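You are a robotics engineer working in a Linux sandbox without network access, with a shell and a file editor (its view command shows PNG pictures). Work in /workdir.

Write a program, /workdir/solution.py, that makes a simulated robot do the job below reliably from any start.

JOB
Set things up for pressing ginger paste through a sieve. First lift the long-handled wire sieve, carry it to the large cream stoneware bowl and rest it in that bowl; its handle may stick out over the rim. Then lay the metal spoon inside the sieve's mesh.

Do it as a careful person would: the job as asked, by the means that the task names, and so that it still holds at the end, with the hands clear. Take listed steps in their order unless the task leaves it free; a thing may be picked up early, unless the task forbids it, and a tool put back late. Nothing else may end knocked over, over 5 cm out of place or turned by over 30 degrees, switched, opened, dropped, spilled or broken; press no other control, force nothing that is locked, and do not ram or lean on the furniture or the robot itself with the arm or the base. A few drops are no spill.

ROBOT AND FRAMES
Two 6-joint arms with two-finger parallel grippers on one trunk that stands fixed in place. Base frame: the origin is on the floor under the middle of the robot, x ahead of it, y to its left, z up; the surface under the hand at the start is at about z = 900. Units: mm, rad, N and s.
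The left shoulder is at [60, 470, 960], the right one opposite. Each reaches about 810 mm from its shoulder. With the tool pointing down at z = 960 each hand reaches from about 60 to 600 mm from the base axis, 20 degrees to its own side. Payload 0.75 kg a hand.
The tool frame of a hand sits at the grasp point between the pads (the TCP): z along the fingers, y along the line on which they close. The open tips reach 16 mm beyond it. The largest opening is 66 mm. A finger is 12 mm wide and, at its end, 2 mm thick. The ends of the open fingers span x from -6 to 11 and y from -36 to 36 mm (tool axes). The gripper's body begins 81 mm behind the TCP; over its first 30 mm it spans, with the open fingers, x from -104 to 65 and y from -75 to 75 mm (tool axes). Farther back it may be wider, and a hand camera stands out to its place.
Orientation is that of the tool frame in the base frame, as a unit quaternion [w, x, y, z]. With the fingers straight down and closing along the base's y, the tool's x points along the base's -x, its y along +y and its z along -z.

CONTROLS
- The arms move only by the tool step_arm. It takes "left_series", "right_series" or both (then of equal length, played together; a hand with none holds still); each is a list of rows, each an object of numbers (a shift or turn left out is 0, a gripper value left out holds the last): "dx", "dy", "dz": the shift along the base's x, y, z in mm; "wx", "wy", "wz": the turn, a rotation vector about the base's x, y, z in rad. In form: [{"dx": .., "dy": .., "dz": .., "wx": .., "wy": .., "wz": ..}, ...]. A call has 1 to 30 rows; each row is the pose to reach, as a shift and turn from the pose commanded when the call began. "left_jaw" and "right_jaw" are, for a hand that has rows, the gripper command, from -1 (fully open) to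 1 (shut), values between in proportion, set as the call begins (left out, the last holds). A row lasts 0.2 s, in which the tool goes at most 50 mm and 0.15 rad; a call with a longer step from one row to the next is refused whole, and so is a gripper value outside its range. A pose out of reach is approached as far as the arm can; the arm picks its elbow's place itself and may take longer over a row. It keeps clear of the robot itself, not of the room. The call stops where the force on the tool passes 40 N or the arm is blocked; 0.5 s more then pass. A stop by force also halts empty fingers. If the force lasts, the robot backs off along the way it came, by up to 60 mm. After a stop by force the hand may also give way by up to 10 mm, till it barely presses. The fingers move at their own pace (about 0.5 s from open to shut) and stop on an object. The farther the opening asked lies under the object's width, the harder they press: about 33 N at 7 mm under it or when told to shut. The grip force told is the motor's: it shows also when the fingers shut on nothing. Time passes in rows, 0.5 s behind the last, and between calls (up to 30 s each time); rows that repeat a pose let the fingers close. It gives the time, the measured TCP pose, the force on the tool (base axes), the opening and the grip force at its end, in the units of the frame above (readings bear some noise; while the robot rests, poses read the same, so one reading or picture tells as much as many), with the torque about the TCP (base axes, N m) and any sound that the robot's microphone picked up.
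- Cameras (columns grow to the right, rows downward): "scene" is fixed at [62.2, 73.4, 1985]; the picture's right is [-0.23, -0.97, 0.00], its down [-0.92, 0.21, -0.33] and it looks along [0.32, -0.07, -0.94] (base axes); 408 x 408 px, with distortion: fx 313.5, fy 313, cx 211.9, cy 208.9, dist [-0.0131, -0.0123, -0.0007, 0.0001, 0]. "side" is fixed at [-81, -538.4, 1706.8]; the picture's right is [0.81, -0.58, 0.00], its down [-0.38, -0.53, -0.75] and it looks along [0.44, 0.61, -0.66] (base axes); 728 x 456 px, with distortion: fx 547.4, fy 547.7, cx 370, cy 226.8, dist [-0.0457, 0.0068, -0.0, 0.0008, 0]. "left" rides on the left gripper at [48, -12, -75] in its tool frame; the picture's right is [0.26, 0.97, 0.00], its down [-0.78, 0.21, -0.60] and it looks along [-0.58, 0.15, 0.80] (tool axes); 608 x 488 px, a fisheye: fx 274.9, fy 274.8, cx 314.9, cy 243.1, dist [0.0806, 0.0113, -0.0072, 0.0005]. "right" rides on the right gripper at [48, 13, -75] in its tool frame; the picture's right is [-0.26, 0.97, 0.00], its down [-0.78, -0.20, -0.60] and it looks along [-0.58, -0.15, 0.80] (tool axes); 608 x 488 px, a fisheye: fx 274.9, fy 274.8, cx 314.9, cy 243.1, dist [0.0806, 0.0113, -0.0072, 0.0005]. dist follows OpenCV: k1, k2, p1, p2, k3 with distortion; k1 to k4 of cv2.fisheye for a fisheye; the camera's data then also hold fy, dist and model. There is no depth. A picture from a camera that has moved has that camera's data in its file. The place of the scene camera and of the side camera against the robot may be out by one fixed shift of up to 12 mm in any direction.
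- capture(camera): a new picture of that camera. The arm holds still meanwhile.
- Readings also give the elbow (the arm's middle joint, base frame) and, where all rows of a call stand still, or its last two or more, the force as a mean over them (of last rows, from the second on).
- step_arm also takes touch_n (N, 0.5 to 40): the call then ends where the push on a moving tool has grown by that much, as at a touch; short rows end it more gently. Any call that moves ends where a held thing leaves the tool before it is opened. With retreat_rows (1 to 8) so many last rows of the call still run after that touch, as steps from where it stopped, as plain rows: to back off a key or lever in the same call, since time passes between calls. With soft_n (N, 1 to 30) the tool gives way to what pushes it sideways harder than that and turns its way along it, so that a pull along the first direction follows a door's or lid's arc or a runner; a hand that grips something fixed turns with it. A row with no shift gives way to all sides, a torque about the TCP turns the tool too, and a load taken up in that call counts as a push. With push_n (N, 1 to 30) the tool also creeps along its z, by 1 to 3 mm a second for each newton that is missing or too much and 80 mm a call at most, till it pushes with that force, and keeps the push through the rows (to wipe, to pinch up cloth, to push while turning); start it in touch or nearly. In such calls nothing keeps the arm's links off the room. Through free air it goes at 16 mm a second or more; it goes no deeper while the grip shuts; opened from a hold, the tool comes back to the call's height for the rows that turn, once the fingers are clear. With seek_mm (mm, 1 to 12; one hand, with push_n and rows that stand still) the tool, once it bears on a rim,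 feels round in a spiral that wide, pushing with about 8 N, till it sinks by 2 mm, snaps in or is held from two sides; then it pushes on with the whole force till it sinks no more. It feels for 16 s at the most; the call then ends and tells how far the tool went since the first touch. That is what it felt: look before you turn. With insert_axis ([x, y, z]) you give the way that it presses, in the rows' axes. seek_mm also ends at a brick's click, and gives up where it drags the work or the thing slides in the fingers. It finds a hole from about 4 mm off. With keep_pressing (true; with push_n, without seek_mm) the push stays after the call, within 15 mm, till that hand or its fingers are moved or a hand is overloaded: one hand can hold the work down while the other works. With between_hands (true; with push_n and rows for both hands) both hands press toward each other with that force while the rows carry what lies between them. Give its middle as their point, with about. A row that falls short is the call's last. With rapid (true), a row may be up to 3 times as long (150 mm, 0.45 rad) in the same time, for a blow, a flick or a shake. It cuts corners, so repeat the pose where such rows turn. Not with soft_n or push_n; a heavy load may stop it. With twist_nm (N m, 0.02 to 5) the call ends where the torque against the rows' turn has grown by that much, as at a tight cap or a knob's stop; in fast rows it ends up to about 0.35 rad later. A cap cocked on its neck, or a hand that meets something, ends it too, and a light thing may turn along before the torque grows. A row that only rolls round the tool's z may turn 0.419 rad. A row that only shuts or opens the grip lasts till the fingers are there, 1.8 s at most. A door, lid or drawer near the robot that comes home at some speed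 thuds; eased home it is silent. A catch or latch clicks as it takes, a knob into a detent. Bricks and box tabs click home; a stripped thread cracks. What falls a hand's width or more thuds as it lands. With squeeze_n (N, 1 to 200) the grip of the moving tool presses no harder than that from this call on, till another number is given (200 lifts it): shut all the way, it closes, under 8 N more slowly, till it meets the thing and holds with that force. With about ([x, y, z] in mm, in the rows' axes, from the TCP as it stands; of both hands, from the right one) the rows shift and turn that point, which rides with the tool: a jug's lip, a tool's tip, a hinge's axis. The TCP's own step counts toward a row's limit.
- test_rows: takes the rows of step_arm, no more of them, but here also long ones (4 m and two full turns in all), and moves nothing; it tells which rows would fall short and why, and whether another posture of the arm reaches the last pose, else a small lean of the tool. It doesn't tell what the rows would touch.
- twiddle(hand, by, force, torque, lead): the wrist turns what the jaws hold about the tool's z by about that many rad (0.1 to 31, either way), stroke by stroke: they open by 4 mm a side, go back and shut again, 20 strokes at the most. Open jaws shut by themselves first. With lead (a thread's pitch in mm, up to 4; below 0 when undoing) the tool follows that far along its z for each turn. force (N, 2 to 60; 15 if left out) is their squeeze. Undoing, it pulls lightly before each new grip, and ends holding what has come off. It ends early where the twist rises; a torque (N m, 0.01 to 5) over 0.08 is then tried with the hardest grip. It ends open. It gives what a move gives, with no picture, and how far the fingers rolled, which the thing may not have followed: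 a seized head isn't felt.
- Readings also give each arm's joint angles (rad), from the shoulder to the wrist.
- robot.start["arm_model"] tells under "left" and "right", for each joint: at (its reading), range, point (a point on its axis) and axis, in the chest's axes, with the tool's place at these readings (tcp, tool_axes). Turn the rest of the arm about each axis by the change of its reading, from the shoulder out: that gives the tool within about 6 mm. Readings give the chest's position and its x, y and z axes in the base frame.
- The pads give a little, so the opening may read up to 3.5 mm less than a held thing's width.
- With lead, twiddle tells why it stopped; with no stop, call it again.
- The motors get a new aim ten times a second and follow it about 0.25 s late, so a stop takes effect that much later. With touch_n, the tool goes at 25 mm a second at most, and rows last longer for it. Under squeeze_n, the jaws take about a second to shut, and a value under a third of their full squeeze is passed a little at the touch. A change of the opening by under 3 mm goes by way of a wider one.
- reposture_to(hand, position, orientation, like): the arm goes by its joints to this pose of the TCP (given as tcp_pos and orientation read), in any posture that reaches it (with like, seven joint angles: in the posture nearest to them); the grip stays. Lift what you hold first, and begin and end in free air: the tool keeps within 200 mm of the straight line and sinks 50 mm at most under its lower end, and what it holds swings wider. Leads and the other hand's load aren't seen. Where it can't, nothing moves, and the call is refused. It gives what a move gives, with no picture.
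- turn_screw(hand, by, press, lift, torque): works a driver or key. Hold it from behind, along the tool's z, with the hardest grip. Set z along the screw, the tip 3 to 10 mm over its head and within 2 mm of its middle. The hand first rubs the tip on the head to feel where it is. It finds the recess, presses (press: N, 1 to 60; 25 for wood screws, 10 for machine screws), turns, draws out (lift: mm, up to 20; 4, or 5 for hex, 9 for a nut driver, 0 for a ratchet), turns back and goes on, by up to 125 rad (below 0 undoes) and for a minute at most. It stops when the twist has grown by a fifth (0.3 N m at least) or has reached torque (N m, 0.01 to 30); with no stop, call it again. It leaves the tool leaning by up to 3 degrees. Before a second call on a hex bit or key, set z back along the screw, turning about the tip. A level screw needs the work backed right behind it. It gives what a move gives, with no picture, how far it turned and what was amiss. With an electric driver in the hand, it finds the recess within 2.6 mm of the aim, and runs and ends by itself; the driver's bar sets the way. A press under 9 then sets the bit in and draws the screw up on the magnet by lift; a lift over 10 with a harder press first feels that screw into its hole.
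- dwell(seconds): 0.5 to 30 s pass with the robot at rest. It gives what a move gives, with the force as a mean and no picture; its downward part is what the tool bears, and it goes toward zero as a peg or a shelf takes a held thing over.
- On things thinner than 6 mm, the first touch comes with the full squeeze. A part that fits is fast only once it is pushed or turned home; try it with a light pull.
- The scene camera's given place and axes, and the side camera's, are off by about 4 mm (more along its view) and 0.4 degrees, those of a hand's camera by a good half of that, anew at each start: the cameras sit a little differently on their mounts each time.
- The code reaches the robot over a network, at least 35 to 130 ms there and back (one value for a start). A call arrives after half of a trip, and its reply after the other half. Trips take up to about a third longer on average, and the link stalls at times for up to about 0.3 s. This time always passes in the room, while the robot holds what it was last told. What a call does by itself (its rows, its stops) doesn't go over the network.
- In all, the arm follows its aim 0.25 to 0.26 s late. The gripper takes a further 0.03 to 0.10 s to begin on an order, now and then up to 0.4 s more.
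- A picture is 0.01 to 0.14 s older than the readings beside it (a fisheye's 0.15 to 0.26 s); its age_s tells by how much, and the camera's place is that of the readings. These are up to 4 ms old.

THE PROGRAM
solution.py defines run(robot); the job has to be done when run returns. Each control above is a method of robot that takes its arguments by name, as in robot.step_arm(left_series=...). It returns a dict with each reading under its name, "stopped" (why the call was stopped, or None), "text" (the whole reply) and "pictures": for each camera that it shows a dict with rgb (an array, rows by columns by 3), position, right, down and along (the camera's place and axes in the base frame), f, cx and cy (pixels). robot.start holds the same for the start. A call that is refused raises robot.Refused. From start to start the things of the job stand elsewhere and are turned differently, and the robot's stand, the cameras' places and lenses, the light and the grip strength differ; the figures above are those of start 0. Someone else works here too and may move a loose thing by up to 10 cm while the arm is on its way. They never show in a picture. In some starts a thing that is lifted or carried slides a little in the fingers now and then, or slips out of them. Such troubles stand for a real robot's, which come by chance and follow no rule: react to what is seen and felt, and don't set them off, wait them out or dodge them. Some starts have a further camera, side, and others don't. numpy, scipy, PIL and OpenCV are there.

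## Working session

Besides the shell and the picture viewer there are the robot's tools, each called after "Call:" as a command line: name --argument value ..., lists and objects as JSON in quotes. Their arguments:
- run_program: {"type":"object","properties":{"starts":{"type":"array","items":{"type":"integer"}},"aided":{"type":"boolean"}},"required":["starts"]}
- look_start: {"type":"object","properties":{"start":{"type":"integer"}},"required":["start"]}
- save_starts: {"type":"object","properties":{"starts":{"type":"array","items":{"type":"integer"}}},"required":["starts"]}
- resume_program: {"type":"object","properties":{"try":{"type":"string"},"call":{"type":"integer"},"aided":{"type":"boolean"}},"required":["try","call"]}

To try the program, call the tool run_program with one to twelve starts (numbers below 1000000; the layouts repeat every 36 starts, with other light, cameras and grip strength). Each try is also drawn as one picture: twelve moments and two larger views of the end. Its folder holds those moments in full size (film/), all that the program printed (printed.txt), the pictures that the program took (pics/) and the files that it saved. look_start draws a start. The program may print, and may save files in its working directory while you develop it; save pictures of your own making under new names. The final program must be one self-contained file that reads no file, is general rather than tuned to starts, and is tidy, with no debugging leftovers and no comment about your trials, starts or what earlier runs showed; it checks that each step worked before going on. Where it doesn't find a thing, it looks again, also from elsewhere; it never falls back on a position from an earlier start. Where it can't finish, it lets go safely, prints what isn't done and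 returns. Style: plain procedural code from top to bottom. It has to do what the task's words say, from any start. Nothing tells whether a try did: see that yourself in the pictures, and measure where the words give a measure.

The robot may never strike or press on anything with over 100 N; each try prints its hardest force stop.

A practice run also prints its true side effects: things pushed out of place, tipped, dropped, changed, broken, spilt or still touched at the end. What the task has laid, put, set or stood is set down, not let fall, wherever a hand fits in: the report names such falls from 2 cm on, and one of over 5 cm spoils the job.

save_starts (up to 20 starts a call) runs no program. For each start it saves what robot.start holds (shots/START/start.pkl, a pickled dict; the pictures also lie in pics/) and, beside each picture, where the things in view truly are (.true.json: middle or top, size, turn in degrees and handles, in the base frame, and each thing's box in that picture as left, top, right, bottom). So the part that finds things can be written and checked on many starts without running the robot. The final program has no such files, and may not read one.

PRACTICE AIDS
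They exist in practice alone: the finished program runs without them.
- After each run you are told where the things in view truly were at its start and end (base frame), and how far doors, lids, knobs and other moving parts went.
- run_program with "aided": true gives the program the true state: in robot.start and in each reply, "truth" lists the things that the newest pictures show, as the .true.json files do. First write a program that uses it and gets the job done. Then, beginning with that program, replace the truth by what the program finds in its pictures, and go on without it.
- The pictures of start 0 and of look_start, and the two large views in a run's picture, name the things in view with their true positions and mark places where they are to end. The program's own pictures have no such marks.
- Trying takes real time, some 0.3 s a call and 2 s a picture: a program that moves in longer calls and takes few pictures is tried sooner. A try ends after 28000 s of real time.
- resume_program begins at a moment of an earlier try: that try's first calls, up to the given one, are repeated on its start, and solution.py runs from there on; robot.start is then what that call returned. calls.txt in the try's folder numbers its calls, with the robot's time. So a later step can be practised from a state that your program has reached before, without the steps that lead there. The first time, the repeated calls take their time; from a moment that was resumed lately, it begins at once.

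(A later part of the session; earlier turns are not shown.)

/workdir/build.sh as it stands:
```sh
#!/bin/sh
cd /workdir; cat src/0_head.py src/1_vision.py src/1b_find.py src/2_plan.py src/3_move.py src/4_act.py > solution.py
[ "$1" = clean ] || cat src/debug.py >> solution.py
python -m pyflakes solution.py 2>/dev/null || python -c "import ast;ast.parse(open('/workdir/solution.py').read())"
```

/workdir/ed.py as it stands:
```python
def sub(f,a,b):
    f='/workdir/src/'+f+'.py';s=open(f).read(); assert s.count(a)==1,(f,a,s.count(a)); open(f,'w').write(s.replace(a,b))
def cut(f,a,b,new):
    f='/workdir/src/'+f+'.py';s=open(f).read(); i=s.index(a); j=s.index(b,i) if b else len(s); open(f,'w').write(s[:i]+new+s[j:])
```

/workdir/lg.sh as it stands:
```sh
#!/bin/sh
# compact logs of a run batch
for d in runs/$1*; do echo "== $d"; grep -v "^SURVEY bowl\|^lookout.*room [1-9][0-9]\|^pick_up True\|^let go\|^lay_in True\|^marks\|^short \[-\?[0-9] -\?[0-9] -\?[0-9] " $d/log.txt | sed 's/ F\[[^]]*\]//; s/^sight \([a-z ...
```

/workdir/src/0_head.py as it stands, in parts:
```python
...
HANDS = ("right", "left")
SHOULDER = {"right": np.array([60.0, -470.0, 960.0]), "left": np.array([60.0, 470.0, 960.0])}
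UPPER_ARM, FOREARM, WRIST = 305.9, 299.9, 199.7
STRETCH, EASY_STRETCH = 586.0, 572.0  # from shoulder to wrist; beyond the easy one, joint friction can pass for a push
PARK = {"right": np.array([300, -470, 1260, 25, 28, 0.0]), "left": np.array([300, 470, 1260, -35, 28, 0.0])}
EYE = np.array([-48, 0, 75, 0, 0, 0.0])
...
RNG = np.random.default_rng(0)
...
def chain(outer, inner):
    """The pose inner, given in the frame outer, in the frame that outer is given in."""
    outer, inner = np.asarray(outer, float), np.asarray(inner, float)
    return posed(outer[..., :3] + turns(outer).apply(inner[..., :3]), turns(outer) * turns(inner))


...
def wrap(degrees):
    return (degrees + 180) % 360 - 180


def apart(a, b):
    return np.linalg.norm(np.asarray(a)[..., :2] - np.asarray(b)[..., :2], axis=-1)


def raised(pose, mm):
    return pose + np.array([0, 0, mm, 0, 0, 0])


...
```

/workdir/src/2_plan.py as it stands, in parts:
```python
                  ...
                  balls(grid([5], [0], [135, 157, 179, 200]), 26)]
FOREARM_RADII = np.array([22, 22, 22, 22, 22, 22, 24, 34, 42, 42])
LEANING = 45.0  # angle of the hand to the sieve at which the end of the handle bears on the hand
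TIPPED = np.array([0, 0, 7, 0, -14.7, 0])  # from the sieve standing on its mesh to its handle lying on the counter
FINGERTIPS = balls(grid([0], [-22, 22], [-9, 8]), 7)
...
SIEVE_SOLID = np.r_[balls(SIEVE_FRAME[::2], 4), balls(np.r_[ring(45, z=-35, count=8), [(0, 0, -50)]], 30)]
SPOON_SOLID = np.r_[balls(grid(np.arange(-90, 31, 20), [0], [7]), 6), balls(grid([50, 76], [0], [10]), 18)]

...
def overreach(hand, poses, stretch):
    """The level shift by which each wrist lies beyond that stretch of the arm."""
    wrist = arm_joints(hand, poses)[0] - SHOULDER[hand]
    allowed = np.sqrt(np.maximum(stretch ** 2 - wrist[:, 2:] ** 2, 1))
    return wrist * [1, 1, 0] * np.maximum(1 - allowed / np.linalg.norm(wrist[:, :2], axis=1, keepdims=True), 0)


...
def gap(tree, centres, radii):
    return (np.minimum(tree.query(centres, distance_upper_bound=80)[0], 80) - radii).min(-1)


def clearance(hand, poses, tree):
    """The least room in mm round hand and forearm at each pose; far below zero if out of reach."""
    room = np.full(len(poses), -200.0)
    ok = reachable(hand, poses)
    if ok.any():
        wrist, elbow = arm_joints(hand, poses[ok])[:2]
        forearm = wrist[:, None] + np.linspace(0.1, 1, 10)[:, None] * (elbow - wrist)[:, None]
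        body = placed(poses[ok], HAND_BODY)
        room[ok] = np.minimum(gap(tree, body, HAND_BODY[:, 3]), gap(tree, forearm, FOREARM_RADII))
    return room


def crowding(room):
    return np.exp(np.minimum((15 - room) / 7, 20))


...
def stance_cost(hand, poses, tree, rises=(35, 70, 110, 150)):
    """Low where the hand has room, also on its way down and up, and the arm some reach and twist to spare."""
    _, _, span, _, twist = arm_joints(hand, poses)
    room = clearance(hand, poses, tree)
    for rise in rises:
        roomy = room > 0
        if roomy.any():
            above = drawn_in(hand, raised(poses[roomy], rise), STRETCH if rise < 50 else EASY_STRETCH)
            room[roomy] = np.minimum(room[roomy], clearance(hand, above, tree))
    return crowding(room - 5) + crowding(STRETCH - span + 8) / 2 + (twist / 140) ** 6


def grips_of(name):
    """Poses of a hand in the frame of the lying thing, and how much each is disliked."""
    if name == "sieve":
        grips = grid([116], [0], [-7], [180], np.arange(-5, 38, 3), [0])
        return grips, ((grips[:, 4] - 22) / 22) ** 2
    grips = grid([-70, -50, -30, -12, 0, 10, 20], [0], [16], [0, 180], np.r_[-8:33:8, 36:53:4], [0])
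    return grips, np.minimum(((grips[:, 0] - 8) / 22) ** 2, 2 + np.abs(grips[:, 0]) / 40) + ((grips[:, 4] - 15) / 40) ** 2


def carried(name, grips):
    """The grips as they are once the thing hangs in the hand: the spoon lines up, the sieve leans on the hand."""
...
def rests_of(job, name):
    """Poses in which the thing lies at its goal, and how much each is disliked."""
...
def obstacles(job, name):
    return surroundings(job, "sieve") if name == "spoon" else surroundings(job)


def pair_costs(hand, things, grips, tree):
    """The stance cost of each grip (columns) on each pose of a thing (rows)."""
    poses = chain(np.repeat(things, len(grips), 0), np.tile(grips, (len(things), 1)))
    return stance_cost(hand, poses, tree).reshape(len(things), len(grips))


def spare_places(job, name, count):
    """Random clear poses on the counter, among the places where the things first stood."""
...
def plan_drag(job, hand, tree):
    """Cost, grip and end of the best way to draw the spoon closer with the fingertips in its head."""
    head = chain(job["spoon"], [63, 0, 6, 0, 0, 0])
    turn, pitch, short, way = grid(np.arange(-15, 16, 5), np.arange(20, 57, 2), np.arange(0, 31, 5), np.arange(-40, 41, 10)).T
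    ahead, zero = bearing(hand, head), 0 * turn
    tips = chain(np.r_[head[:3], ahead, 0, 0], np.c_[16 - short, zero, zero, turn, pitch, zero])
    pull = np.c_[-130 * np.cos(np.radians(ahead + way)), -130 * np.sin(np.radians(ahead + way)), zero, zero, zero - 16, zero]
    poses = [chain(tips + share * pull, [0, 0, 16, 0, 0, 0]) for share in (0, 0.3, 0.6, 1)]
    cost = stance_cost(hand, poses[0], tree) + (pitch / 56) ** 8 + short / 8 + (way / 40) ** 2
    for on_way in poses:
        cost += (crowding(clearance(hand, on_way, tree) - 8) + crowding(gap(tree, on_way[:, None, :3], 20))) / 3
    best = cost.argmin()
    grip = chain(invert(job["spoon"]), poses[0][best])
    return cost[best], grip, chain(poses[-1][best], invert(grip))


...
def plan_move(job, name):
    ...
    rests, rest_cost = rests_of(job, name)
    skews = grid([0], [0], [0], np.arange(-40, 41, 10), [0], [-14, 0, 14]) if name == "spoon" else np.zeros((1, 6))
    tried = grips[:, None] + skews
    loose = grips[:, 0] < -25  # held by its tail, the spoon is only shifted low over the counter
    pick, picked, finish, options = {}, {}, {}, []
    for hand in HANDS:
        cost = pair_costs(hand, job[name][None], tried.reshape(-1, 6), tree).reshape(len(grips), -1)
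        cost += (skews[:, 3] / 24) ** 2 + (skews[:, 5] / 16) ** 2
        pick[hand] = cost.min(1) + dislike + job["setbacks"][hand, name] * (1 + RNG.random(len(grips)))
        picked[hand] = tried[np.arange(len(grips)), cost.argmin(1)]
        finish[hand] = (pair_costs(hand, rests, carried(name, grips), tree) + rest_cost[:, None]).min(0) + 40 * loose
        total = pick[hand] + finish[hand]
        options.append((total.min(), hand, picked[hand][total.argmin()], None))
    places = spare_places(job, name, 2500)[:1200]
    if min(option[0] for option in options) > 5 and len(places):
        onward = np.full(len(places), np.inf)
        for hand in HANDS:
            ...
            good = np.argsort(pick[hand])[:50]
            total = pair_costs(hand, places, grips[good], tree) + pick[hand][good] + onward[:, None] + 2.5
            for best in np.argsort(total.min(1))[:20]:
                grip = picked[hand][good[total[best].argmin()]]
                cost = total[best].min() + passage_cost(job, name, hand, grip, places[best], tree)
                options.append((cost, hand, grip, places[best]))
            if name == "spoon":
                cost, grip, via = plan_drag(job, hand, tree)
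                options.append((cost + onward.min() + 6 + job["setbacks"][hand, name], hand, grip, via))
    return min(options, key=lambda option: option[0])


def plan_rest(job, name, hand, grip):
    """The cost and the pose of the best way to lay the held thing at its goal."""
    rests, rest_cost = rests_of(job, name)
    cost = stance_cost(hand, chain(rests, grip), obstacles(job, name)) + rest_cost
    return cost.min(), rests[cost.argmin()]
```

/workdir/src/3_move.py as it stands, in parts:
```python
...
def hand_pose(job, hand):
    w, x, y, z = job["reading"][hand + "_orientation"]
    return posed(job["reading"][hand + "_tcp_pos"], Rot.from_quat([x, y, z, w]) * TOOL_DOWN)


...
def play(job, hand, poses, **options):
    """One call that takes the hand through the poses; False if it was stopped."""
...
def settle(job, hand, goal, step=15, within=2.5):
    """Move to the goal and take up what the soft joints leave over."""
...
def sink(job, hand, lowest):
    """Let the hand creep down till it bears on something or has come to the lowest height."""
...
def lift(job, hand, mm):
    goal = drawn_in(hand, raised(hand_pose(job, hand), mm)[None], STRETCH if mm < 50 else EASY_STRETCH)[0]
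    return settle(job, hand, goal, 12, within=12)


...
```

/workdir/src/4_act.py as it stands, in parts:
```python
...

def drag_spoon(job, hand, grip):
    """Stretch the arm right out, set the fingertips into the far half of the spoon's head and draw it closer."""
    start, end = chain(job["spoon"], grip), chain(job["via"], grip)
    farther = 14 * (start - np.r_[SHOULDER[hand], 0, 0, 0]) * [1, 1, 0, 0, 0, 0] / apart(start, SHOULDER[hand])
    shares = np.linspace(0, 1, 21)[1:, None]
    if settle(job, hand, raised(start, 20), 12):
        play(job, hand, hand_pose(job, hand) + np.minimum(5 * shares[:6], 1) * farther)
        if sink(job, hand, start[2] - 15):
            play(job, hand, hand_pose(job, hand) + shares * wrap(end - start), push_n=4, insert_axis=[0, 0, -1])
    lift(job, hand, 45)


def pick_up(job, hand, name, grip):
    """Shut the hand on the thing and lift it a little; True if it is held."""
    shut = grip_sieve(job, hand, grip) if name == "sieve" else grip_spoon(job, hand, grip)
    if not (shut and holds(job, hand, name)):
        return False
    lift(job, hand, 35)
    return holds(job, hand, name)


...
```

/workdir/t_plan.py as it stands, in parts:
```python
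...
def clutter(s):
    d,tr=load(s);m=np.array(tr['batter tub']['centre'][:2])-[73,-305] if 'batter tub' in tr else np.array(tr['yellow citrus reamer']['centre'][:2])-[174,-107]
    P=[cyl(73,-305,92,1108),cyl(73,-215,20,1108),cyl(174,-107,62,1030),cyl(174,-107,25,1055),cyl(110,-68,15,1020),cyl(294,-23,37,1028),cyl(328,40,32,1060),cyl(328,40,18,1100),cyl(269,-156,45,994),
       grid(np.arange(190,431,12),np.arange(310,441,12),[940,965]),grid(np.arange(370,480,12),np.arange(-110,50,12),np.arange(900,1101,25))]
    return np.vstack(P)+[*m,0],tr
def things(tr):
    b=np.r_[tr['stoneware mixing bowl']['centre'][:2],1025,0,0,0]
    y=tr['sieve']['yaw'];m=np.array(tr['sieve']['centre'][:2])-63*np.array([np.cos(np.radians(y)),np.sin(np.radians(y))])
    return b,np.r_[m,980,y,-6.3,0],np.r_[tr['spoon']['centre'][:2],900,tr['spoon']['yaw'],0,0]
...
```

```bash
cd /workdir && cat > t_l2.py <<'EOF'
from t_plan import *
from multiprocessing import Pool
def one(a):
    s,yaw=a
    C,tr=clutter(s);b,sv,sp=things(tr)
    job=dict(clutter=C,bowl=b,sieve=sv,spoon=sp,setbacks=Counter())
    job['ground']=np.array([chain(sv,[-60,0,0,0,0,0])[:2],chain(sv,[150,0,0,0,0,0])[:2],b[:2],sp[:2]])
    rests,rc=rests_of(job,'sieve');k=np.abs(wrap(rests[:,3]-yaw))<1;G=carried('sieve',grips_of('sieve')[0][9])
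    out='%d yaw %d: sieve rest '%(s,yaw)+' '.join('%s %.1f'%(h[0],(stance_cost(h,chain(rests[k],G),obstacles(job,'sieve'))+rc[k]).min()) for h in HANDS)
    job['sieve']=chain(np.r_[b[:3],yaw,0,0],[17,0,-28,0,17,0])
    tree=obstacles(job,'spoon');grips,dis=grips_of('spoon');rests,rc=rests_of(job,'spoon');ok=grips[:,0]>-25
    places=spare_places(job,'spoon',2500)[:800]
    for h in HANDS:
        fin=(pair_costs(h,rests,carried('spoon',grips[ok]),tree)+rc[:,None]).min(0)+dis[ok]
        good=np.argsort(fin)[:30];c=pair_costs(h,places,grips[ok][good],tree)+fin[good]
        p,g=np.unravel_index(c.argmin(),c.shape)
        out+=' | %s fin %.1f onward %.1f %s at %s'%(h[0],fin.min(),c.min(),grips[ok][good[g]][[0,3,4]],places[p][[0,1,3]])
    return out
for l in Pool(2).map(one,[(s,y) for s in eval(sys.argv[1]) for y in eval(sys.argv[2])]): print(l)
EOF
OMP_NUM_THREADS=1 python t_l2.py "[2]" "[-170,-155,-145,-135,-125,-115,-105,-95,140,170]"; OMP_NUM_THREADS=1 python t_l2.py "[11,18]" "[-160,-145,-120,-100]"
```

```text
2 yaw -170: sieve rest r 485165292.8 l 0.2 | r fin 16.3 onward 16.4 [-12. 180.  44.] at [ 531.  -82. -138.] | l fin 0.4 onward 2.9 [10.  0. 40.] at [ 404. -122.  -72.]
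2 yaw -155: sieve rest r 4.8 l 0.2 | r fin 18.2 onward 18.3 [  0. 180.  52.] at [ 530.  -52. -118.] | l fin 0.4 onward 5.0 [ 0.  0. 40.] at [ 420. -132.  -63.]
2 yaw -145: sieve rest r 2.1 l 0.9 | r fin 18.2 onward 18.3 [  0. 180.  52.] at [ 535. -100. -165.] | l fin 0.4 onward 3.0 [10.  0. 40.] at [ 404. -122.  -72.]
2 yaw -135: sieve rest r 1.0 l 485165223.9 | r fin 18.1 onward 18.1 [  0. 180.  40.] at [ 452. -123. -138.] | l fin 0.4 onward 5.8 [ 0.  0. 40.] at [ 420. -132.  -63.]
2 yaw -125: sieve rest r 0.9 l 485167310.1 | r fin 14.7 onward 14.8 [  0. 180.  40.] at [ 503.  -84. -138.] | l fin 0.5 onward 20.0 [10.  0. 36.] at [419. -94. -72.]
2 yaw -115: sieve rest r 0.9 l 485252247.4 | r fin 18.0 onward 18.0 [  0. 180.  40.] at [ 535.  -64. -129.] | l fin 0.5 onward 55.5 [20.  0. 32.] at [422. -67. -84.]
2 yaw -105: sieve rest r 1.5 l 487761017.4 | r fin 18.2 onward 18.5 [  0. 180.  52.] at [ 426. -174. -118.] | l fin 0.5 onward 50.5 [ 0.  0. 36.] at [ 419. -111.  -63.]
2 yaw -95: sieve rest r 3.4 l 537656582.9 | r fin 18.1 onward 18.5 [  0. 180.  52.] at [ 412. -176. -109.] | l fin 0.5 onward 58.1 [10.  0. 40.] at [ 404. -113.  -83.]
2 yaw 140: sieve rest r 727747793.3 l 0.2 | r fin 8.0 onward 8.1 [-12. 180.  36.] at [ 422. -138. -137.] | l fin 0.5 onward 1.9 [ 0.  0. 48.] at [ 411. -154.  -57.]
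2 yaw 170: sieve rest r 488452959.6 l 0.2 | r fin 7.3 onward 7.3 [-12. 180.  40.] at [ 411.  -79. -131.] | l fin 0.5 onward 4.6 [ 0.  0. 48.] at [ 410. -139.  -65.]
11 yaw -160: sieve rest r 4.5 l 0.2 | r fin 5.6 onward 5.6 [-12. 180.  32.] at [ 440. -185. -145.] | l fin 0.3 onward 4.1 [ 0.  0. 44.] at [ 414. -152.  -63.]
11 yaw -145: sieve rest r 0.6 l 0.4 | r fin 6.1 onward 6.2 [-12. 180.  36.] at [ 440. -185. -145.] | l fin 0.3 onward 4.3 [ 0.  0. 44.] at [ 414. -152.  -63.]
11 yaw -120: sieve rest r 0.2 l 485167136.8 | r fin 5.2 onward 5.3 [-12. 180.  36.] at [ 446. -117. -138.] | l fin 0.4 onward 14.2 [10.  0. 40.] at [ 424. -119.  -58.]
11 yaw -100: sieve rest r 0.4 l 486299639.9 | r fin 5.7 onward 5.8 [-12. 180.  36.] at [ 517. -149. -150.] | l fin 0.4 onward 54.5 [10.  0. 36.] at [417. -97. -83.]
18 yaw -160: sieve rest r 485165214.8 l 0.2 | r fin 20.1 onward 20.2 [ 10. 180.  48.] at [ 550.  -53. -148.] | l fin 0.3 onward 1.1 [10.  0. 36.] at [408. -99. -63.]
18 yaw -145: sieve rest r 4.4 l 0.3 | r fin 18.9 onward 19.0 [  0. 180.  52.] at [ 551.  -61. -126.] | l fin 0.3 onward 1.2 [10.  0. 36.] at [408. -99. -63.]
18 yaw -120: sieve rest r 1.2 l 485165271.6 | r fin 19.2 onward 19.2 [-12. 180.  52.] at [ 533.  -32. -124.] | l fin 0.3 onward 4.6 [20.  0. 36.] at [438. -80. -52.]
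18 yaw -100: sieve rest r 2.6 l 485221878.5 | r fin 19.0 onward 19.1 [  0. 180.  52.] at [ 541.  -58. -124.] | l fin 0.4 onward 19.3 [10.  0. 36.] at [452. -74. -74.]
```

```bash
cd /workdir && cat > e_tmp.py <<'EOF'
from ed import *
sub('2_plan','FOREARM_RADII = np.array([22, 22, 22, 22, 22, 22, 24, 34, 42, 42])','ARM_RADII = np.array([22, 22, 22, 22, 22, 22, 24, 34, 42, 42, 38, 34, 34, 34])  # from the wrist toward the shoulder')
sub('2_plan','''        forearm = wrist[:, None] + np.linspace(0.1, 1, 10)[:, None] * (elbow - wrist)[:, None]
''','''        arm = np.concatenate([np.linspace(wrist, elbow, 11, axis=1)[:, 1:],
                              np.linspace(elbow, SHOULDER[hand], 8, axis=1)[:, 1:5]], 1)
''')
sub('2_plan','gap(tree, forearm, FOREARM_RADII)','gap(tree, arm, ARM_RADII)')
sub('2_plan','round hand and forearm','round hand and arm')
sub('2_plan','''    return cost.min(), rests[cost.argmin()]''','''    if name == "sieve" and hand == "right":  # a handle that points at the robot lets the left hand reach past the bowl
        cost += (wrap(rests[:, 3] - 180) / 25) ** 2
    return cost.min(), rests[cost.argmin()]''')
EOF
python e_tmp.py; ./build.sh; export OMP_NUM_THREADS=1; time python t_plan2.py "[0,1,2,3,6,9,10,11,14,15,19,23,25,28,35]" | sed 's/sieve [0-9.]* \([a-z]*\).*-> rest \(\[[^]]*\]\).*room/sieve \1 \2/; s/-> rest \[[^]]*\]//' | cut -c1-100
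```

```text
 0 D=685 20.5s
   sieve right [-145.   22.    0.] 28
   spoon 4.4 right s10 y0 t40 room 38 -> VIA [ 361. -120.  -62.]
   spoon 0.7 left s10 y0 t36 room 38  hand [993.  35.  -9.   0.] room 38
 1 D=638 6.1s
   sieve right [-160.   25.    0.] 33
   spoon 4.5 right s-12 y180 t32 room 38  hand [982.  38.  44.   0.] room 18
 2 D=707 17.3s
   sieve right [-140.   22.    0.] 28
   spoon 8.3 right s10 y0 t24 room 29 -> VIA [ 403. -116.  -67.]
   spoon 4.1 left s10 y-10 t40 room 13  hand [993.  40.  -5.   0.] room 36
 3 D=871 8.6s
   sieve 3.1 right s116 y180 t22 room 33 -> VIA [455.   1. 179.]
   sieve left [160.  25.   0.] 33
   spoon 3.8 left s-12 y0 t52 room 20  hand [1005.  -20.   15.    0.] room 26
 6 D=626 4.6s
   sieve right [-170.   25.    0.] 33
   spoon 4.4 right s0 y-10 t44 room 27  hand [999.  64.  22.   0.] room 23
 9 D=596 6.1s
   sieve right [-175.   25.    0.] 33
   spoon 2.2 right s10 y190 t16 room 38  hand [996.  73.  22.   0.] room 26
10 D=725 21.3s
   sieve right [-135.   19.    0.] 22
   spoon 5.2 right s10 y0 t8 room 31 -> VIA [371. -70. -48.]
   spoon 0.7 left s10 y0 t24 room 28  hand [993.  33. -21.   0.] room 37
11 D=679 19.5s
   sieve right [-150.   22.    0.] 28
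   spoon 6.7 right s10 y0 t32 room 38 -> VIA [ 402. -152.  -67.]
   spoon 3.4 left s0 y0 t44 room 16  hand [1000.   30.   -1.    0.] room 30
14 D=707 16.0s
   sieve right [-140.   22.    0.] 28
   spoon 17.0 right s0 y10 t44 room 38 -> VIA [ 419. -133.  -61.]
   spoon 4.9 left s0 y-10 t40 room 15  hand [998.  28.   3.  -0.] room 35
15 D=714 33.8s
   sieve right [-135.   22.    0.] 28
   spoon 10.9 right s62 y-95 t56 room 36 -> VIA [553. -65. 155.]
   spoon 6.6 right s0 y200 t40 room 34 -> VIA [ 409. -108.  -69.]
   spoon 1.1 left s0 y0 t36 room 31  hand [1000.   45.   -9.    0.] room 34
19 D=730 6.4s
   sieve right [-130.   19.    0.] 22
   spoon 2.4 left s10 y20 t36 room 30  hand [993.  38.  -9.   0.] room 35
23 D=611 7.1s
   sieve right [-165.   25.    0.] 33
   spoon 2.3 right s10 y0 t40 room 38  hand [996.  89.  23.   0.] room 26
25 D=647 6.6s
   sieve right [-155.   25.    0.] 33
   spoon 4.5 right s-12 y10 t52 room 38  hand [1002.   81.   22.   -0.] room 18
28 D=793 32.3s
   sieve 3.6 right s116 y180 t22 room 33 -> VIA [426. -31. 179.]
   sieve left [145.  25.   0.] 33
   spoon 13.9 right s78 y118 t56 room 30 -> VIA [505.  72. -86.]
   spoon 6.8 right s59 y119 t56 room 38 -> VIA [412. -25. -83.]
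   spoon 2.6 left s20 y20 t24 room 27  hand [986. -35. -13.   0.] room 35
35 D=806 8.3s
   sieve 3.1 right s116 y180 t22 room 33 -> VIA [405.  -5. 179.]
   sieve left [150.  25.   0.] 33
   spoon 4.3 left s-12 y0 t52 room 20  hand [1005.  -30.   15.    0.] room 26
real	2m0.291s
user	3m30.896s
sys	0m1.714s
```

```bash
cd /workdir && cat > e_tmp.py <<'EOF'
from ed import *
sub('2_plan','''    if name == "sieve" and hand == "right":  # a handle that points at the robot lets the left hand reach past the bowl
        cost += (wrap(rests[:, 3] - 180) / 25) ** 2
''','''    if name == "sieve":
        cost += (wrap(rests[:, 3] - HANDLE_ASIDE[hand]) / 25) ** 2
''')
sub('2_plan','''TIPPED = ''','''HANDLE_ASIDE = {"right": 180, "left": 125}  # yaw of a handle laid by that hand at which the left arm can reach past it
TIPPED = ''')
EOF
python e_tmp.py; ./build.sh; OMP_NUM_THREADS=1 python t_plan2.py "[3,35]" | cut -c1-130
```

```text
 3 D=871 8.7s
   sieve 3.1 right s116 y180 t22 room 33 -> VIA [ 451.    3. -176.]
   sieve 0.3 left s116 y180 t22 room 38 -> rest [125.  25.   0.] hand [1041.  -55.   20.    0.] room 33
   spoon 2.0 left s0 y-10 t48 room 28 -> rest [-180.  -28.    0.] hand [1000.  -55.    3.    0.] room 28
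35 D=806 8.8s
   sieve 3.1 right s116 y180 t22 room 33 -> VIA [ 407.   -4. -173.]
   sieve 0.3 left s116 y180 t22 room 38 -> rest [125.  25.   0.] hand [1041.  -55.   20.    0.] room 33
   spoon 2.1 left s0 y-10 t36 room 33 -> rest [-180.  -28.    0.] hand [1000.  -55.   -9.    0.] room 34
```

Call:
run_program --starts '[110,122,136,111]' --aided true

```text
start 110: the program ran to its end; ended at 277 s after 149 calls; force stops 0; side effects: none; picture: runs/038_start110/film.png
truly, at the start (base frame, mm): sieve middle [400.0, -180.0, 946.0], turned -90.0 degrees; stoneware mixing bowl middle [450.0, 120.0, 962.0], turned -90.0 degrees; spoon middle [569.0, -116.0, 909.0], turned 63.0 degrees; batter tub lid middle [473.0, -485.0, 1105.0], turned -90.0 degrees; yellow citrus reamer middle [574.0, -287.0, 1030.0], turned -90.0 degrees; juicer cup middle [566.0, -287.0, 961.0], turned -90.0 degrees; batter tub middle [473.0, -485.0, 1003.0], turned -90.0 degrees
truly, at the end (base frame, mm): sieve middle [378.0, 65.0, 990.0], turned -142.0 degrees; stoneware mixing bowl middle [450.0, 120.0, 962.0], turned -90.0 degrees; spoon middle [404.0, 89.0, 985.0], turned 21.0 degrees; batter tub lid middle [473.0, -485.0, 1105.0], turned -90.0 degrees; batter tub middle [473.0, -485.0, 1003.0], turned -90.0 degrees; spare tub lid middle [627.0, -659.0, 1107.0], turned -90.0 degrees; yellow citrus reamer middle [574.0, -287.0, 1030.0], turned -90.0 degrees
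truly, parts that move: hand soap pump slides from 0 (shut) to 12 (open) mm: -0 at the start, -0 to -0 on the way, -0 at the end; front lid clip turns from 0 (shut) to 110 (open) degrees: 0 at the start, 0 to 0 on the way, 0 at the end; left lid clip turns from 0 (shut) to 110 (open) degrees: 0 at the start, 0 to 0 on the way, 0 at the end
Done: the sieve rests in the bowl and the spoon lies in its mesh.

start 122: the program ran to its end; ended at 280 s after 154 calls; force stops 0; side effects: none; picture: runs/038_start122/film.png
truly, at the start (base frame, mm): sieve middle [400.0, -180.0, 946.0], turned -90.0 degrees; stoneware mixing bowl middle [450.0, 120.0, 962.0], turned -90.0 degrees; spoon middle [642.0, -52.0, 909.0], turned 5.0 degrees; batter tub lid middle [473.0, -485.0, 1105.0], turned -90.0 degrees; batter tub middle [473.0, -485.0, 1003.0], turned -90.0 degrees; yellow citrus reamer middle [574.0, -287.0, 1030.0], turned -90.0 degrees; spare tub lid middle [627.0, -659.0, 1107.0], turned -90.0 degrees; juicer cup middle [566.0, -286.0, 961.0], turned -90.0 degrees; spare tub middle [627.0, -662.0, 1004.0], turned -90.0 degrees
truly, at the end (base frame, mm): sieve middle [381.0, 70.0, 989.0], turned -142.0 degrees; stoneware mixing bowl middle [450.0, 120.0, 962.0], turned -90.0 degrees; spoon middle [403.0, 89.0, 985.0], turned 43.0 degrees; batter tub lid middle [473.0, -485.0, 1105.0], turned -90.0 degrees; batter tub middle [473.0, -485.0, 1003.0], turned -90.0 degrees; spare tub lid middle [627.0, -659.0, 1107.0], turned -90.0 degrees; yellow citrus reamer middle [574.0, -287.0, 1030.0], turned -90.0 degrees
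truly, parts that move: hand soap pump slides from 0 (shut) to 12 (open) mm: -0 at the start, -0 to -0 on the way, -0 at the end; front lid clip turns from 0 (shut) to 110 (open) degrees: 0 at the start, 0 to 0 on the way, 0 at the end; left lid clip turns from 0 (shut) to 110 (open) degrees: 0 at the start, 0 to 0 on the way, 0 at the end
Done: the sieve rests in the bowl and the spoon lies in its mesh.

start 136: the program ran to its end; ended at 964 s after 428 calls; force stops 0; side effects: none; picture: runs/038_start136/film.png
truly, at the start (base frame, mm): sieve middle [400.0, -80.0, 946.0], turned -90.0 degrees; stoneware mixing bowl middle [450.0, 220.0, 962.0], turned -90.0 degrees; spoon middle [635.0, 99.0, 909.0], turned -87.0 degrees; batter tub lid middle [473.0, -385.0, 1105.0], turned -90.0 degrees; batter tub middle [473.0, -385.0, 1003.0], turned -90.0 degrees; spare tub lid middle [627.0, -559.0, 1107.0], turned -90.0 degrees; spare tub middle [627.0, -562.0, 1004.0], turned -90.0 degrees; yellow citrus reamer middle [574.0, -187.0, 1030.0], turned -90.0 degrees; juicer cup middle [566.0, -186.0, 961.0], turned -90.0 degrees
truly, at the end (base frame, mm): sieve middle [400.0, 296.0, 991.0], turned 121.0 degrees; stoneware mixing bowl middle [450.0, 220.0, 962.0], turned -91.0 degrees; spoon middle [625.0, 101.0, 909.0], turned -75.0 degrees; batter tub lid middle [473.0, -385.0, 1105.0], turned -90.0 degrees; batter tub middle [473.0, -385.0, 1003.0], turned -90.0 degrees; spare tub lid middle [627.0, -559.0, 1107.0], turned -90.0 degrees; spare tub middle [627.0, -562.0, 1004.0], turned -90.0 degrees
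truly, parts that move: hand soap pump slides from 0 (shut) to 12 (open) mm: -0 at the start, -0 to -0 on the way, -0 at the end; front lid clip turns from 0 (shut) to 110 (open) degrees: 0 at the start, 0 to 0 on the way, 0 at the end; left lid clip turns from 0 (shut) to 110 (open) degrees: 0 at the start, 0 to 0 on the way, 0 at the end
Not done: the spoon is not in the sieve; it did not work out in sixteen goes

start 111: the program ran to its end; ended at 275 s after 156 calls; force stops 0; side effects: none; picture: runs/038_start111/film.png
truly, at the start (base frame, mm): sieve middle [450.0, -30.0, 946.0], turned -90.0 degrees; stoneware mixing bowl middle [450.0, 309.0, 962.0], turned -83.0 degrees; spoon middle [630.0, 70.0, 909.0], turned 0.0 degrees; batter tub lid middle [523.0, -335.0, 1105.0], turned -90.0 degrees; batter tub middle [523.0, -335.0, 1003.0], turned -90.0 degrees; spare tub lid middle [677.0, -509.0, 1107.0], turned -90.0 degrees; spare tub middle [677.0, -512.0, 1004.0], turned -90.0 degrees
truly, at the end (base frame, mm): sieve middle [406.0, 382.0, 990.0], turned 123.0 degrees; stoneware mixing bowl middle [450.0, 309.0, 962.0], turned -83.0 degrees; spoon middle [425.0, 361.0, 985.0], turned -47.0 degrees; batter tub lid middle [523.0, -335.0, 1105.0], turned -90.0 degrees; batter tub middle [523.0, -335.0, 1003.0], turned -90.0 degrees; spare tub lid middle [677.0, -509.0, 1107.0], turned -90.0 degrees
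truly, parts that move: hand soap pump slides from 0 (shut) to 12 (open) mm: -0 at the start, -0 to -0 on the way, -0 at the end; front lid clip turns from 0 (shut) to 110 (open) degrees: 0 at the start, 0 to 0 on the way, 0 at the end; left lid clip turns from 0 (shut) to 110 (open) degrees: 0 at the start, 0 to 0 on the way, 0 at the end
Done: the sieve rests in the bowl and the spoon lies in its mesh.
```

```bash
cd /workdir; cp -r src v/src_038; ./lg.sh 038_start136 | sed -n 22,200p | grep -v "^short" | cut -c1-120 | head -60; ./lg.sh 038_start1[12][012] "route\|light\|mesh\|STOP"
```

```text
SURVEY spoon 0.43 [1 6 5 -0]
PLAN spoon cost 24.8 left [20 0 16 30 36 14] via None
rest cost 0.4 [413 287 986 -61 -44 0] hand [426 265 983 -61 -8 -0]
  see sieve 0.34 err [1 3 3 1 1 -3] pic 109
  see spoon 0.42 err [-0 7 -1 -2 4 1] pic 112
route room -4 top 1141
SURVEY spoon 0.42 [1 6 5 -0]
PLAN spoon cost 25.7 left [10 0 16 40 40 -14] via None
rest cost 0.4 [413 288 986 -61 -44 0] hand [422 272 990 -61 -4 0]
  see sieve 0.34 err [1 2 3 2 1 -4] pic 126
  see spoon 0.39 err [-0 2 -2 -1 -1 1] pic 129
route room -2 top 1161
SURVEY spoon 0.42 [1 7 5 -0]
PLAN spoon cost 24.7 left [20 0 16 10 36 14] via None
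rest cost 0.4 [413 288 986 -61 -44 0] hand [425 265 983 -61 -8 0]
  see sieve 0.33 err [1 2 3 2 1 -4] pic 144
  see spoon 0.42 err [-0 9 -1 -3 6 1] pic 147
route room -4 top 1141
SURVEY spoon 0.47 [1 6 5 -0]
PLAN spoon cost 26.7 left [20 0 16 10 36 14] via None
rest cost 0.4 [413 288 986 -61 -44 0] hand [426 265 983 -61 -8 -0]
  see sieve 0.33 err [1 3 2 2 0 -3] pic 161
  see spoon 0.41 err [-0 9 -1 -3 5 0] pic 164
route room -3 top 1141
SURVEY spoon 0.47 [0 8 5 -0]
PLAN spoon cost 27.8 left [10 0 16 40 36 0] via None
rest cost 0.4 [413 288 986 -61 -44 0] hand [422 272 990 -61 -8 0]
  see sieve 0.33 err [1 3 2 3 0 -4] pic 178
  see spoon 0.40 err [1 3 -1 0 -1 -4] pic 183
route room -4 top 1141
SURVEY spoon 0.45 [1 6 5 -0]
PLAN spoon cost 29.6 left [10 0 16 40 40 -14] via None
rest cost 0.4 [413 288 986 -61 -44 0] hand [422 272 990 -61 -4 -0]
  see sieve 0.34 err [1 2 3 1 1 -4] pic 198
  see spoon 0.39 err [-0 1 -0 -1 -2 2] pic 201
route room -2 top 1161
SURVEY spoon 0.41 [-1 2 -2 -0]
PLAN spoon cost 16.6 right [78 -23 15 116 56 0] via [501 96 889 -88 7 -14]
  see spoon 0.43 err [-9 -17 -1 0 3 9] pic 215
sunk True t476 r [621 16 914 26 57 0] w3.6 g0
dragged t483 r [513 8 955 26 43 -1] w3.8 g0 spoon [624 100 900 -77 -2 17]
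SURVEY spoon 0.49 [-1 3 1 2]
PLAN spoon cost 22.3 right [75 -25 15 112 56 -0] via [491 98 890 -75 6 -15]
  see spoon 0.39 err [-12 -16 -3 -4 6 -18] pic 243
sunk True t544 r [610 14 911 37 57 -0] w3.4 g0
dragged t552 r [500 6 953 36 42 -1] w3.6 g0 spoon [624 100 900 -77 -2 17]
SURVEY spoon 0.48 [-6 2 -2 2]
PLAN spoon cost 15.3 right [74 -25 15 106 56 0] via [486 96 892 -79 4 -15]
  see spoon 0.39 err [-13 -18 -1 -4 6 -16] pic 271
sunk True t612 r [612 16 912 27 57 0] w5.0 g1
dragged t620 r [502 8 956 26 42 -0] w4.8 g0 spoon [624 100 900 -77 -2 17]
SURVEY spoon 0.49 [-7 5 -1 2]
PLAN spoon cost 15.3 right [73 -25 15 105 56 0] via [485 99 892 -78 4 -15]
  see spoon 0.38 err [-10 -16 0 -5 5 -14] pic 299
sunk True t680 r [613 16 912 27 57 0] w4.5 g0
dragged t688 r [504 7 954 27 42 -0] w4.3 g0 spoon [624 100 900 -77 -2 17]
SURVEY spoon 0.50 [-4 0 -2 2]
PLAN spoon cost 16.7 right [74 -25 15 106 56 0] via [487 95 892 -79 4 -15]
  see spoon 0.40 err [-13 -18 -2 -5 7 -20] pic 327
sunk True t748 r [610 15 912 27 57 -0] w4.3 g0
== runs/038_start110
light t45 r [396 -234 960 86 28 4] w23.0 g11
light t52 r [396 -230 950 86 28 4] w21.0 g11
route room 5 top 1190
in mesh 0.35 sieve 0.34 pic 147
== runs/038_start111
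light t48 r [448 -80 959 91 28 0] w23.0 g10
light t56 r [447 -75 949 91 28 -0] w21.1 g10
light t127 l [352 7 958 -3 28 6] w20.7 g9
light t136 l [348 7 960 -3 28 6] w21.2 g11
in mesh 0.63 sieve 0.60 pic 154
== runs/038_start122
light t50 r [400 -228 959 91 29 1] w22.2 g13
route room 7 top 1190
in mesh 0.46 sieve 0.31 pic 152
```

```bash
cd /workdir && cat > e_tmp.py <<'EOF'
from ed import *
cut('4_act','def drag_spoon(','def pick_up(','''def drag_spoon(job, hand, grip):
    """Stretch the arm right out, set the fingertips on the far side of the spoon's head and draw it closer."""
    start, end = chain(job["spoon"], grip), chain(job["via"], grip)
    head, tips = chain(job["spoon"], HEAD), chain(start, [0, 0, -16, 0, 0, 0])
    outward = np.r_[start[:2] - SHOULDER[hand][:2], 0, 0, 0, 0] / apart(start, SHOULDER[hand])
    farthest = start + ((head - tips) @ outward + 32) * outward
    farthest[:3] -= overreach(hand, farthest[None], FULL_STRETCH)[0]
    if settle(job, hand, raised(start, 20), 12):
        shares = np.minimum(np.arange(1, 8) / 5, 1)[:, None]
        play(job, hand, hand_pose(job, hand) + shares * (farthest - start))
        if sink(job, hand, start[2] - 15):
            way = np.r_[(end - start)[:3], wrap((end - start)[3:])]
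            play(job, hand, hand_pose(job, hand) + np.linspace(0, way, 21)[1:], push_n=4, insert_axis=[0, 0, -1])
    lift(job, hand, 45)


''')
sub('0_head','''STRETCH, EASY_STRETCH = 586.0, 572.0  # from shoulder to wrist; beyond the easy one, joint friction can pass for a push
''','''# From shoulder to wrist; beyond the easy stretch, joint friction can pass for a push.
EASY_STRETCH, STRETCH, FULL_STRETCH = 572.0, 586.0, 599.0
''')
sub('2_plan','''    head = chain(job["spoon"], [63, 0, 6, 0, 0, 0])
''','''    head = chain(job["spoon"], HEAD)
''')
sub('2_plan','np.arange(0, 31, 5)','np.arange(0, 41, 5)')
sub('2_plan','''SPOON_SOLID = ''','''HEAD = np.array([63, 0, 6, 0, 0, 0.0])
SPOON_SOLID = ''')
sub('2_plan','''    return crowding(room - 5) + ''','''    return crowding(room - 5) + 40 * (room < 3) + ''')
sub('2_plan','''job["setbacks"][hand, name] * (1 + RNG.random(len(grips)))''','''job["setbacks"][hand, name] * (1.5 + RNG.random(len(grips)))''')
sub('2_plan','''6 + job["setbacks"][hand, name], hand''','''6 + 2 * job["setbacks"][hand, name], hand''')
EOF
python e_tmp.py; ./build.sh; cat t_drag2.py; OMP_NUM_THREADS=1 python t_plan2.py "[28,15]" | cut -c1-130
```

```text
from t_plan import *
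for s in eval(sys.argv[1]):
    C,tr=clutter(s);b,sv,sp=things(tr)
    job=dict(clutter=C,bowl=b,sieve=sv,spoon=sp,setbacks=Counter())
    job['sieve']=np.r_[b[:2],997,-120 if s!=28 else 145,17,0]
    tree=obstacles(job,'spoon')
    for hand in HANDS:
        c,g,v=plan_drag(job,hand,tree);P=chain(sp,g)
        print(s,hand,'%.1f'%c,g,P,'end',chain(v,g),'span %.0f'%arm_joints(hand,P[None])[2][0],[ '%.0f'%clearance(hand,(P+k*(chain(v,g)-P))[None],tree)[0] for k in (0,.3,.6,1)])
28 D=793 31.2s
   sieve 3.5 right s116 y180 t22 room 33 -> VIA [505. -20. 174.]
   sieve 0.3 left s116 y180 t22 room 38 -> rest [125.  25.   0.] hand [1041.  -55.   20.    0.] room 33
   spoon 13.9 right s78 y118 t56 room 30 -> VIA [505.  72. -86.]
   spoon 6.7 right s59 y119 t56 room 38 -> VIA [412. -25. -83.]
   spoon 2.4 left s10 y10 t16 room 27 -> rest [150. -20.  10.] hand [992. -90. -18.   0.] room 29
15 D=714 30.2s
   sieve 1.2 right s116 y180 t22 room 33 -> rest [-135.   22.    0.] hand [1035.   45.   23.   -0.] room 28
   spoon 11.0 right s62 y-95 t56 room 36 -> VIA [553. -65. 155.]
   spoon 6.5 right s0 y200 t44 room 34 -> VIA [ 407. -101.  -67.]
   spoon 1.1 left s10 y0 t36 room 30 -> rest [180. -28.   0.] hand [993.  45.  -9.   0.] room 38
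```

Call:
run_program --starts '[136,123]' --aided true

```text
start 136: the program ran to its end; ended at 484 s after 244 calls; force stops 0; side effects: none; picture: runs/039_start136/film.png
truly, at the start (base frame, mm): sieve middle [400.0, -80.0, 946.0], turned -90.0 degrees; stoneware mixing bowl middle [450.0, 220.0, 962.0], turned -90.0 degrees; spoon middle [635.0, 99.0, 909.0], turned -87.0 degrees; batter tub lid middle [473.0, -385.0, 1105.0], turned -90.0 degrees; batter tub middle [473.0, -385.0, 1003.0], turned -90.0 degrees; spare tub lid middle [627.0, -559.0, 1107.0], turned -90.0 degrees; spare tub middle [627.0, -562.0, 1004.0], turned -90.0 degrees; yellow citrus reamer middle [574.0, -187.0, 1030.0], turned -90.0 degrees; juicer cup middle [566.0, -186.0, 961.0], turned -90.0 degrees
truly, at the end (base frame, mm): sieve middle [400.0, 298.0, 990.0], turned 125.0 degrees; stoneware mixing bowl middle [449.0, 224.0, 962.0], turned -91.0 degrees; spoon middle [439.0, 194.0, 964.0], turned 69.0 degrees; batter tub lid middle [473.0, -385.0, 1105.0], turned -90.0 degrees; batter tub middle [473.0, -385.0, 1003.0], turned -90.0 degrees; spare tub lid middle [627.0, -559.0, 1107.0], turned -90.0 degrees; spare tub middle [627.0, -562.0, 1004.0], turned -90.0 degrees
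truly, parts that move: hand soap pump slides from 0 (shut) to 12 (open) mm: -0 at the start, -0 to -0 on the way, -0 at the end; front lid clip turns from 0 (shut) to 110 (open) degrees: 0 at the start, 0 to 0 on the way, 0 at the end; left lid clip turns from 0 (shut) to 110 (open) degrees: 0 at the start, 0 to 0 on the way, 0 at the end
Done: the sieve rests in the bowl and the spoon lies in its mesh.

start 123: the program ran to its end; ended at 407 s after 205 calls; force stops 0; side effects: none; picture: runs/039_start123/film.png
truly, at the start (base frame, mm): sieve middle [400.0, -180.0, 946.0], turned -90.0 degrees; stoneware mixing bowl middle [408.0, 153.0, 962.0], turned 91.0 degrees; spoon middle [646.0, 28.0, 909.0], turned 155.0 degrees; batter tub lid middle [473.0, -485.0, 1105.0], turned -90.0 degrees; batter tub middle [473.0, -485.0, 1003.0], turned -90.0 degrees; yellow citrus reamer middle [574.0, -287.0, 1030.0], turned -90.0 degrees; spare tub lid middle [627.0, -659.0, 1107.0], turned -90.0 degrees; juicer cup middle [566.0, -286.0, 961.0], turned -90.0 degrees; spare tub middle [627.0, -662.0, 1004.0], turned -90.0 degrees
truly, at the end (base frame, mm): sieve middle [347.0, 88.0, 990.0], turned -133.0 degrees; stoneware mixing bowl middle [408.0, 153.0, 962.0], turned 92.0 degrees; spoon middle [356.0, 123.0, 985.0], turned 31.0 degrees; batter tub lid middle [473.0, -485.0, 1105.0], turned -90.0 degrees; batter tub middle [473.0, -485.0, 1003.0], turned -90.0 degrees; spare tub lid middle [627.0, -659.0, 1107.0], turned -90.0 degrees; yellow citrus reamer middle [574.0, -287.0, 1030.0], turned -90.0 degrees
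truly, parts that move: hand soap pump slides from 0 (shut) to 12 (open) mm: -0 at the start, -0 to -0 on the way, -0 at the end; front lid clip turns from 0 (shut) to 110 (open) degrees: 0 at the start, 0 to 0 on the way, 0 at the end; left lid clip turns from 0 (shut) to 110 (open) degrees: 0 at the start, 0 to 0 on the way, 0 at the end
Done: the sieve rests in the bowl and the spoon lies in its mesh.
```

```bash
cd /workdir; cp -r src v/src_039; ./lg.sh 039 "PLAN\|route\|light\|mesh\|STOP\|dragged\|END"; ./build.sh clean; awk 'length>125{print FILENAME":"FNR": "length}' src/[0-4]*.py; wc -l solution.py
```

```text
== runs/039_start123
PLAN sieve cost 1.5 right [116 0 -7 180 25 0] via None
route room 0 top 1187
light t54 r [395 -229 958 88 32 2] w22.5 g9
PLAN spoon cost 11.6 right [64 12 15 -94 56 -0] via [561 -71 899 153 1 16]
dragged t145 r [514 -26 957 59 42 -0] w3.2 g0 spoon [645 25 900 153 0 4]
PLAN spoon cost 11.5 right [63 12 15 -93 56 0] via [560 -74 900 152 1 16]
dragged t207 r [515 -24 960 60 42 -1] w3.2 g0 spoon [583 -47 900 139 -2 14]
PLAN spoon cost 7.3 right [0 0 16 210 40 14] via [410 -110 900 -69 0 0]
PLAN spoon cost 1.8 left [10 0 16 -10 40 0] via None
in mesh 0.48 sieve 0.33 pic 203
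END sieve [397 139 995 -133 17 -2] spoon [356 123 976 31 -53 52] bowl [408 153]
== runs/039_start136
PLAN sieve cost 3.8 right [116 0 -7 180 22 0] via [400 -36 980 166 -6 0]
PLAN sieve cost 5.4 right [116 0 -7 180 13 0] via [423 -10 980 -175 -6 0]
route room 8 top 1173
route room -1 top 1173
PLAN sieve cost 7.5 right [116 0 -7 180 10 0] via [415 -13 980 -177 -6 0]
route room 7 top 1173
light t116 r [387 -182 959 89 16 1] w22.1 g11
PLAN sieve cost 0.3 left [116 0 -7 180 22 0] via None
light t195 l [301 -16 958 2 28 1] w22.1 g10
PLAN spoon cost 21.4 right [81 -32 15 113 56 -0] via [502 102 887 -81 6 -15]
dragged t289 r [518 24 964 32 42 -1] w3.1 g0 spoon [513 89 900 -87 -2 17]
PLAN spoon cost 7.2 right [58 2 18 124 44 -0] via [398 34 895 -85 9 -13]
dragged t353 r [417 -29 960 38 30 0] w5.0 g0 spoon [438 29 900 -104 -2 17]
PLAN spoon cost 5.8 left [20 0 16 -20 -8 14] via None
route room 6 top 1108
in mesh 0.69 sieve 0.41 pic 242
END sieve [443 241 996 126 17 4] spoon [439 194 955 69 -31 28] bowl [449 224]
src/1b_find.py:31: 129
src/1b_find.py:43: 135
src/1b_find.py:111: 136
src/1b_find.py:138: 126
src/2_plan.py:225: 126
src/4_act.py:301: 128
1140 solution.py
```

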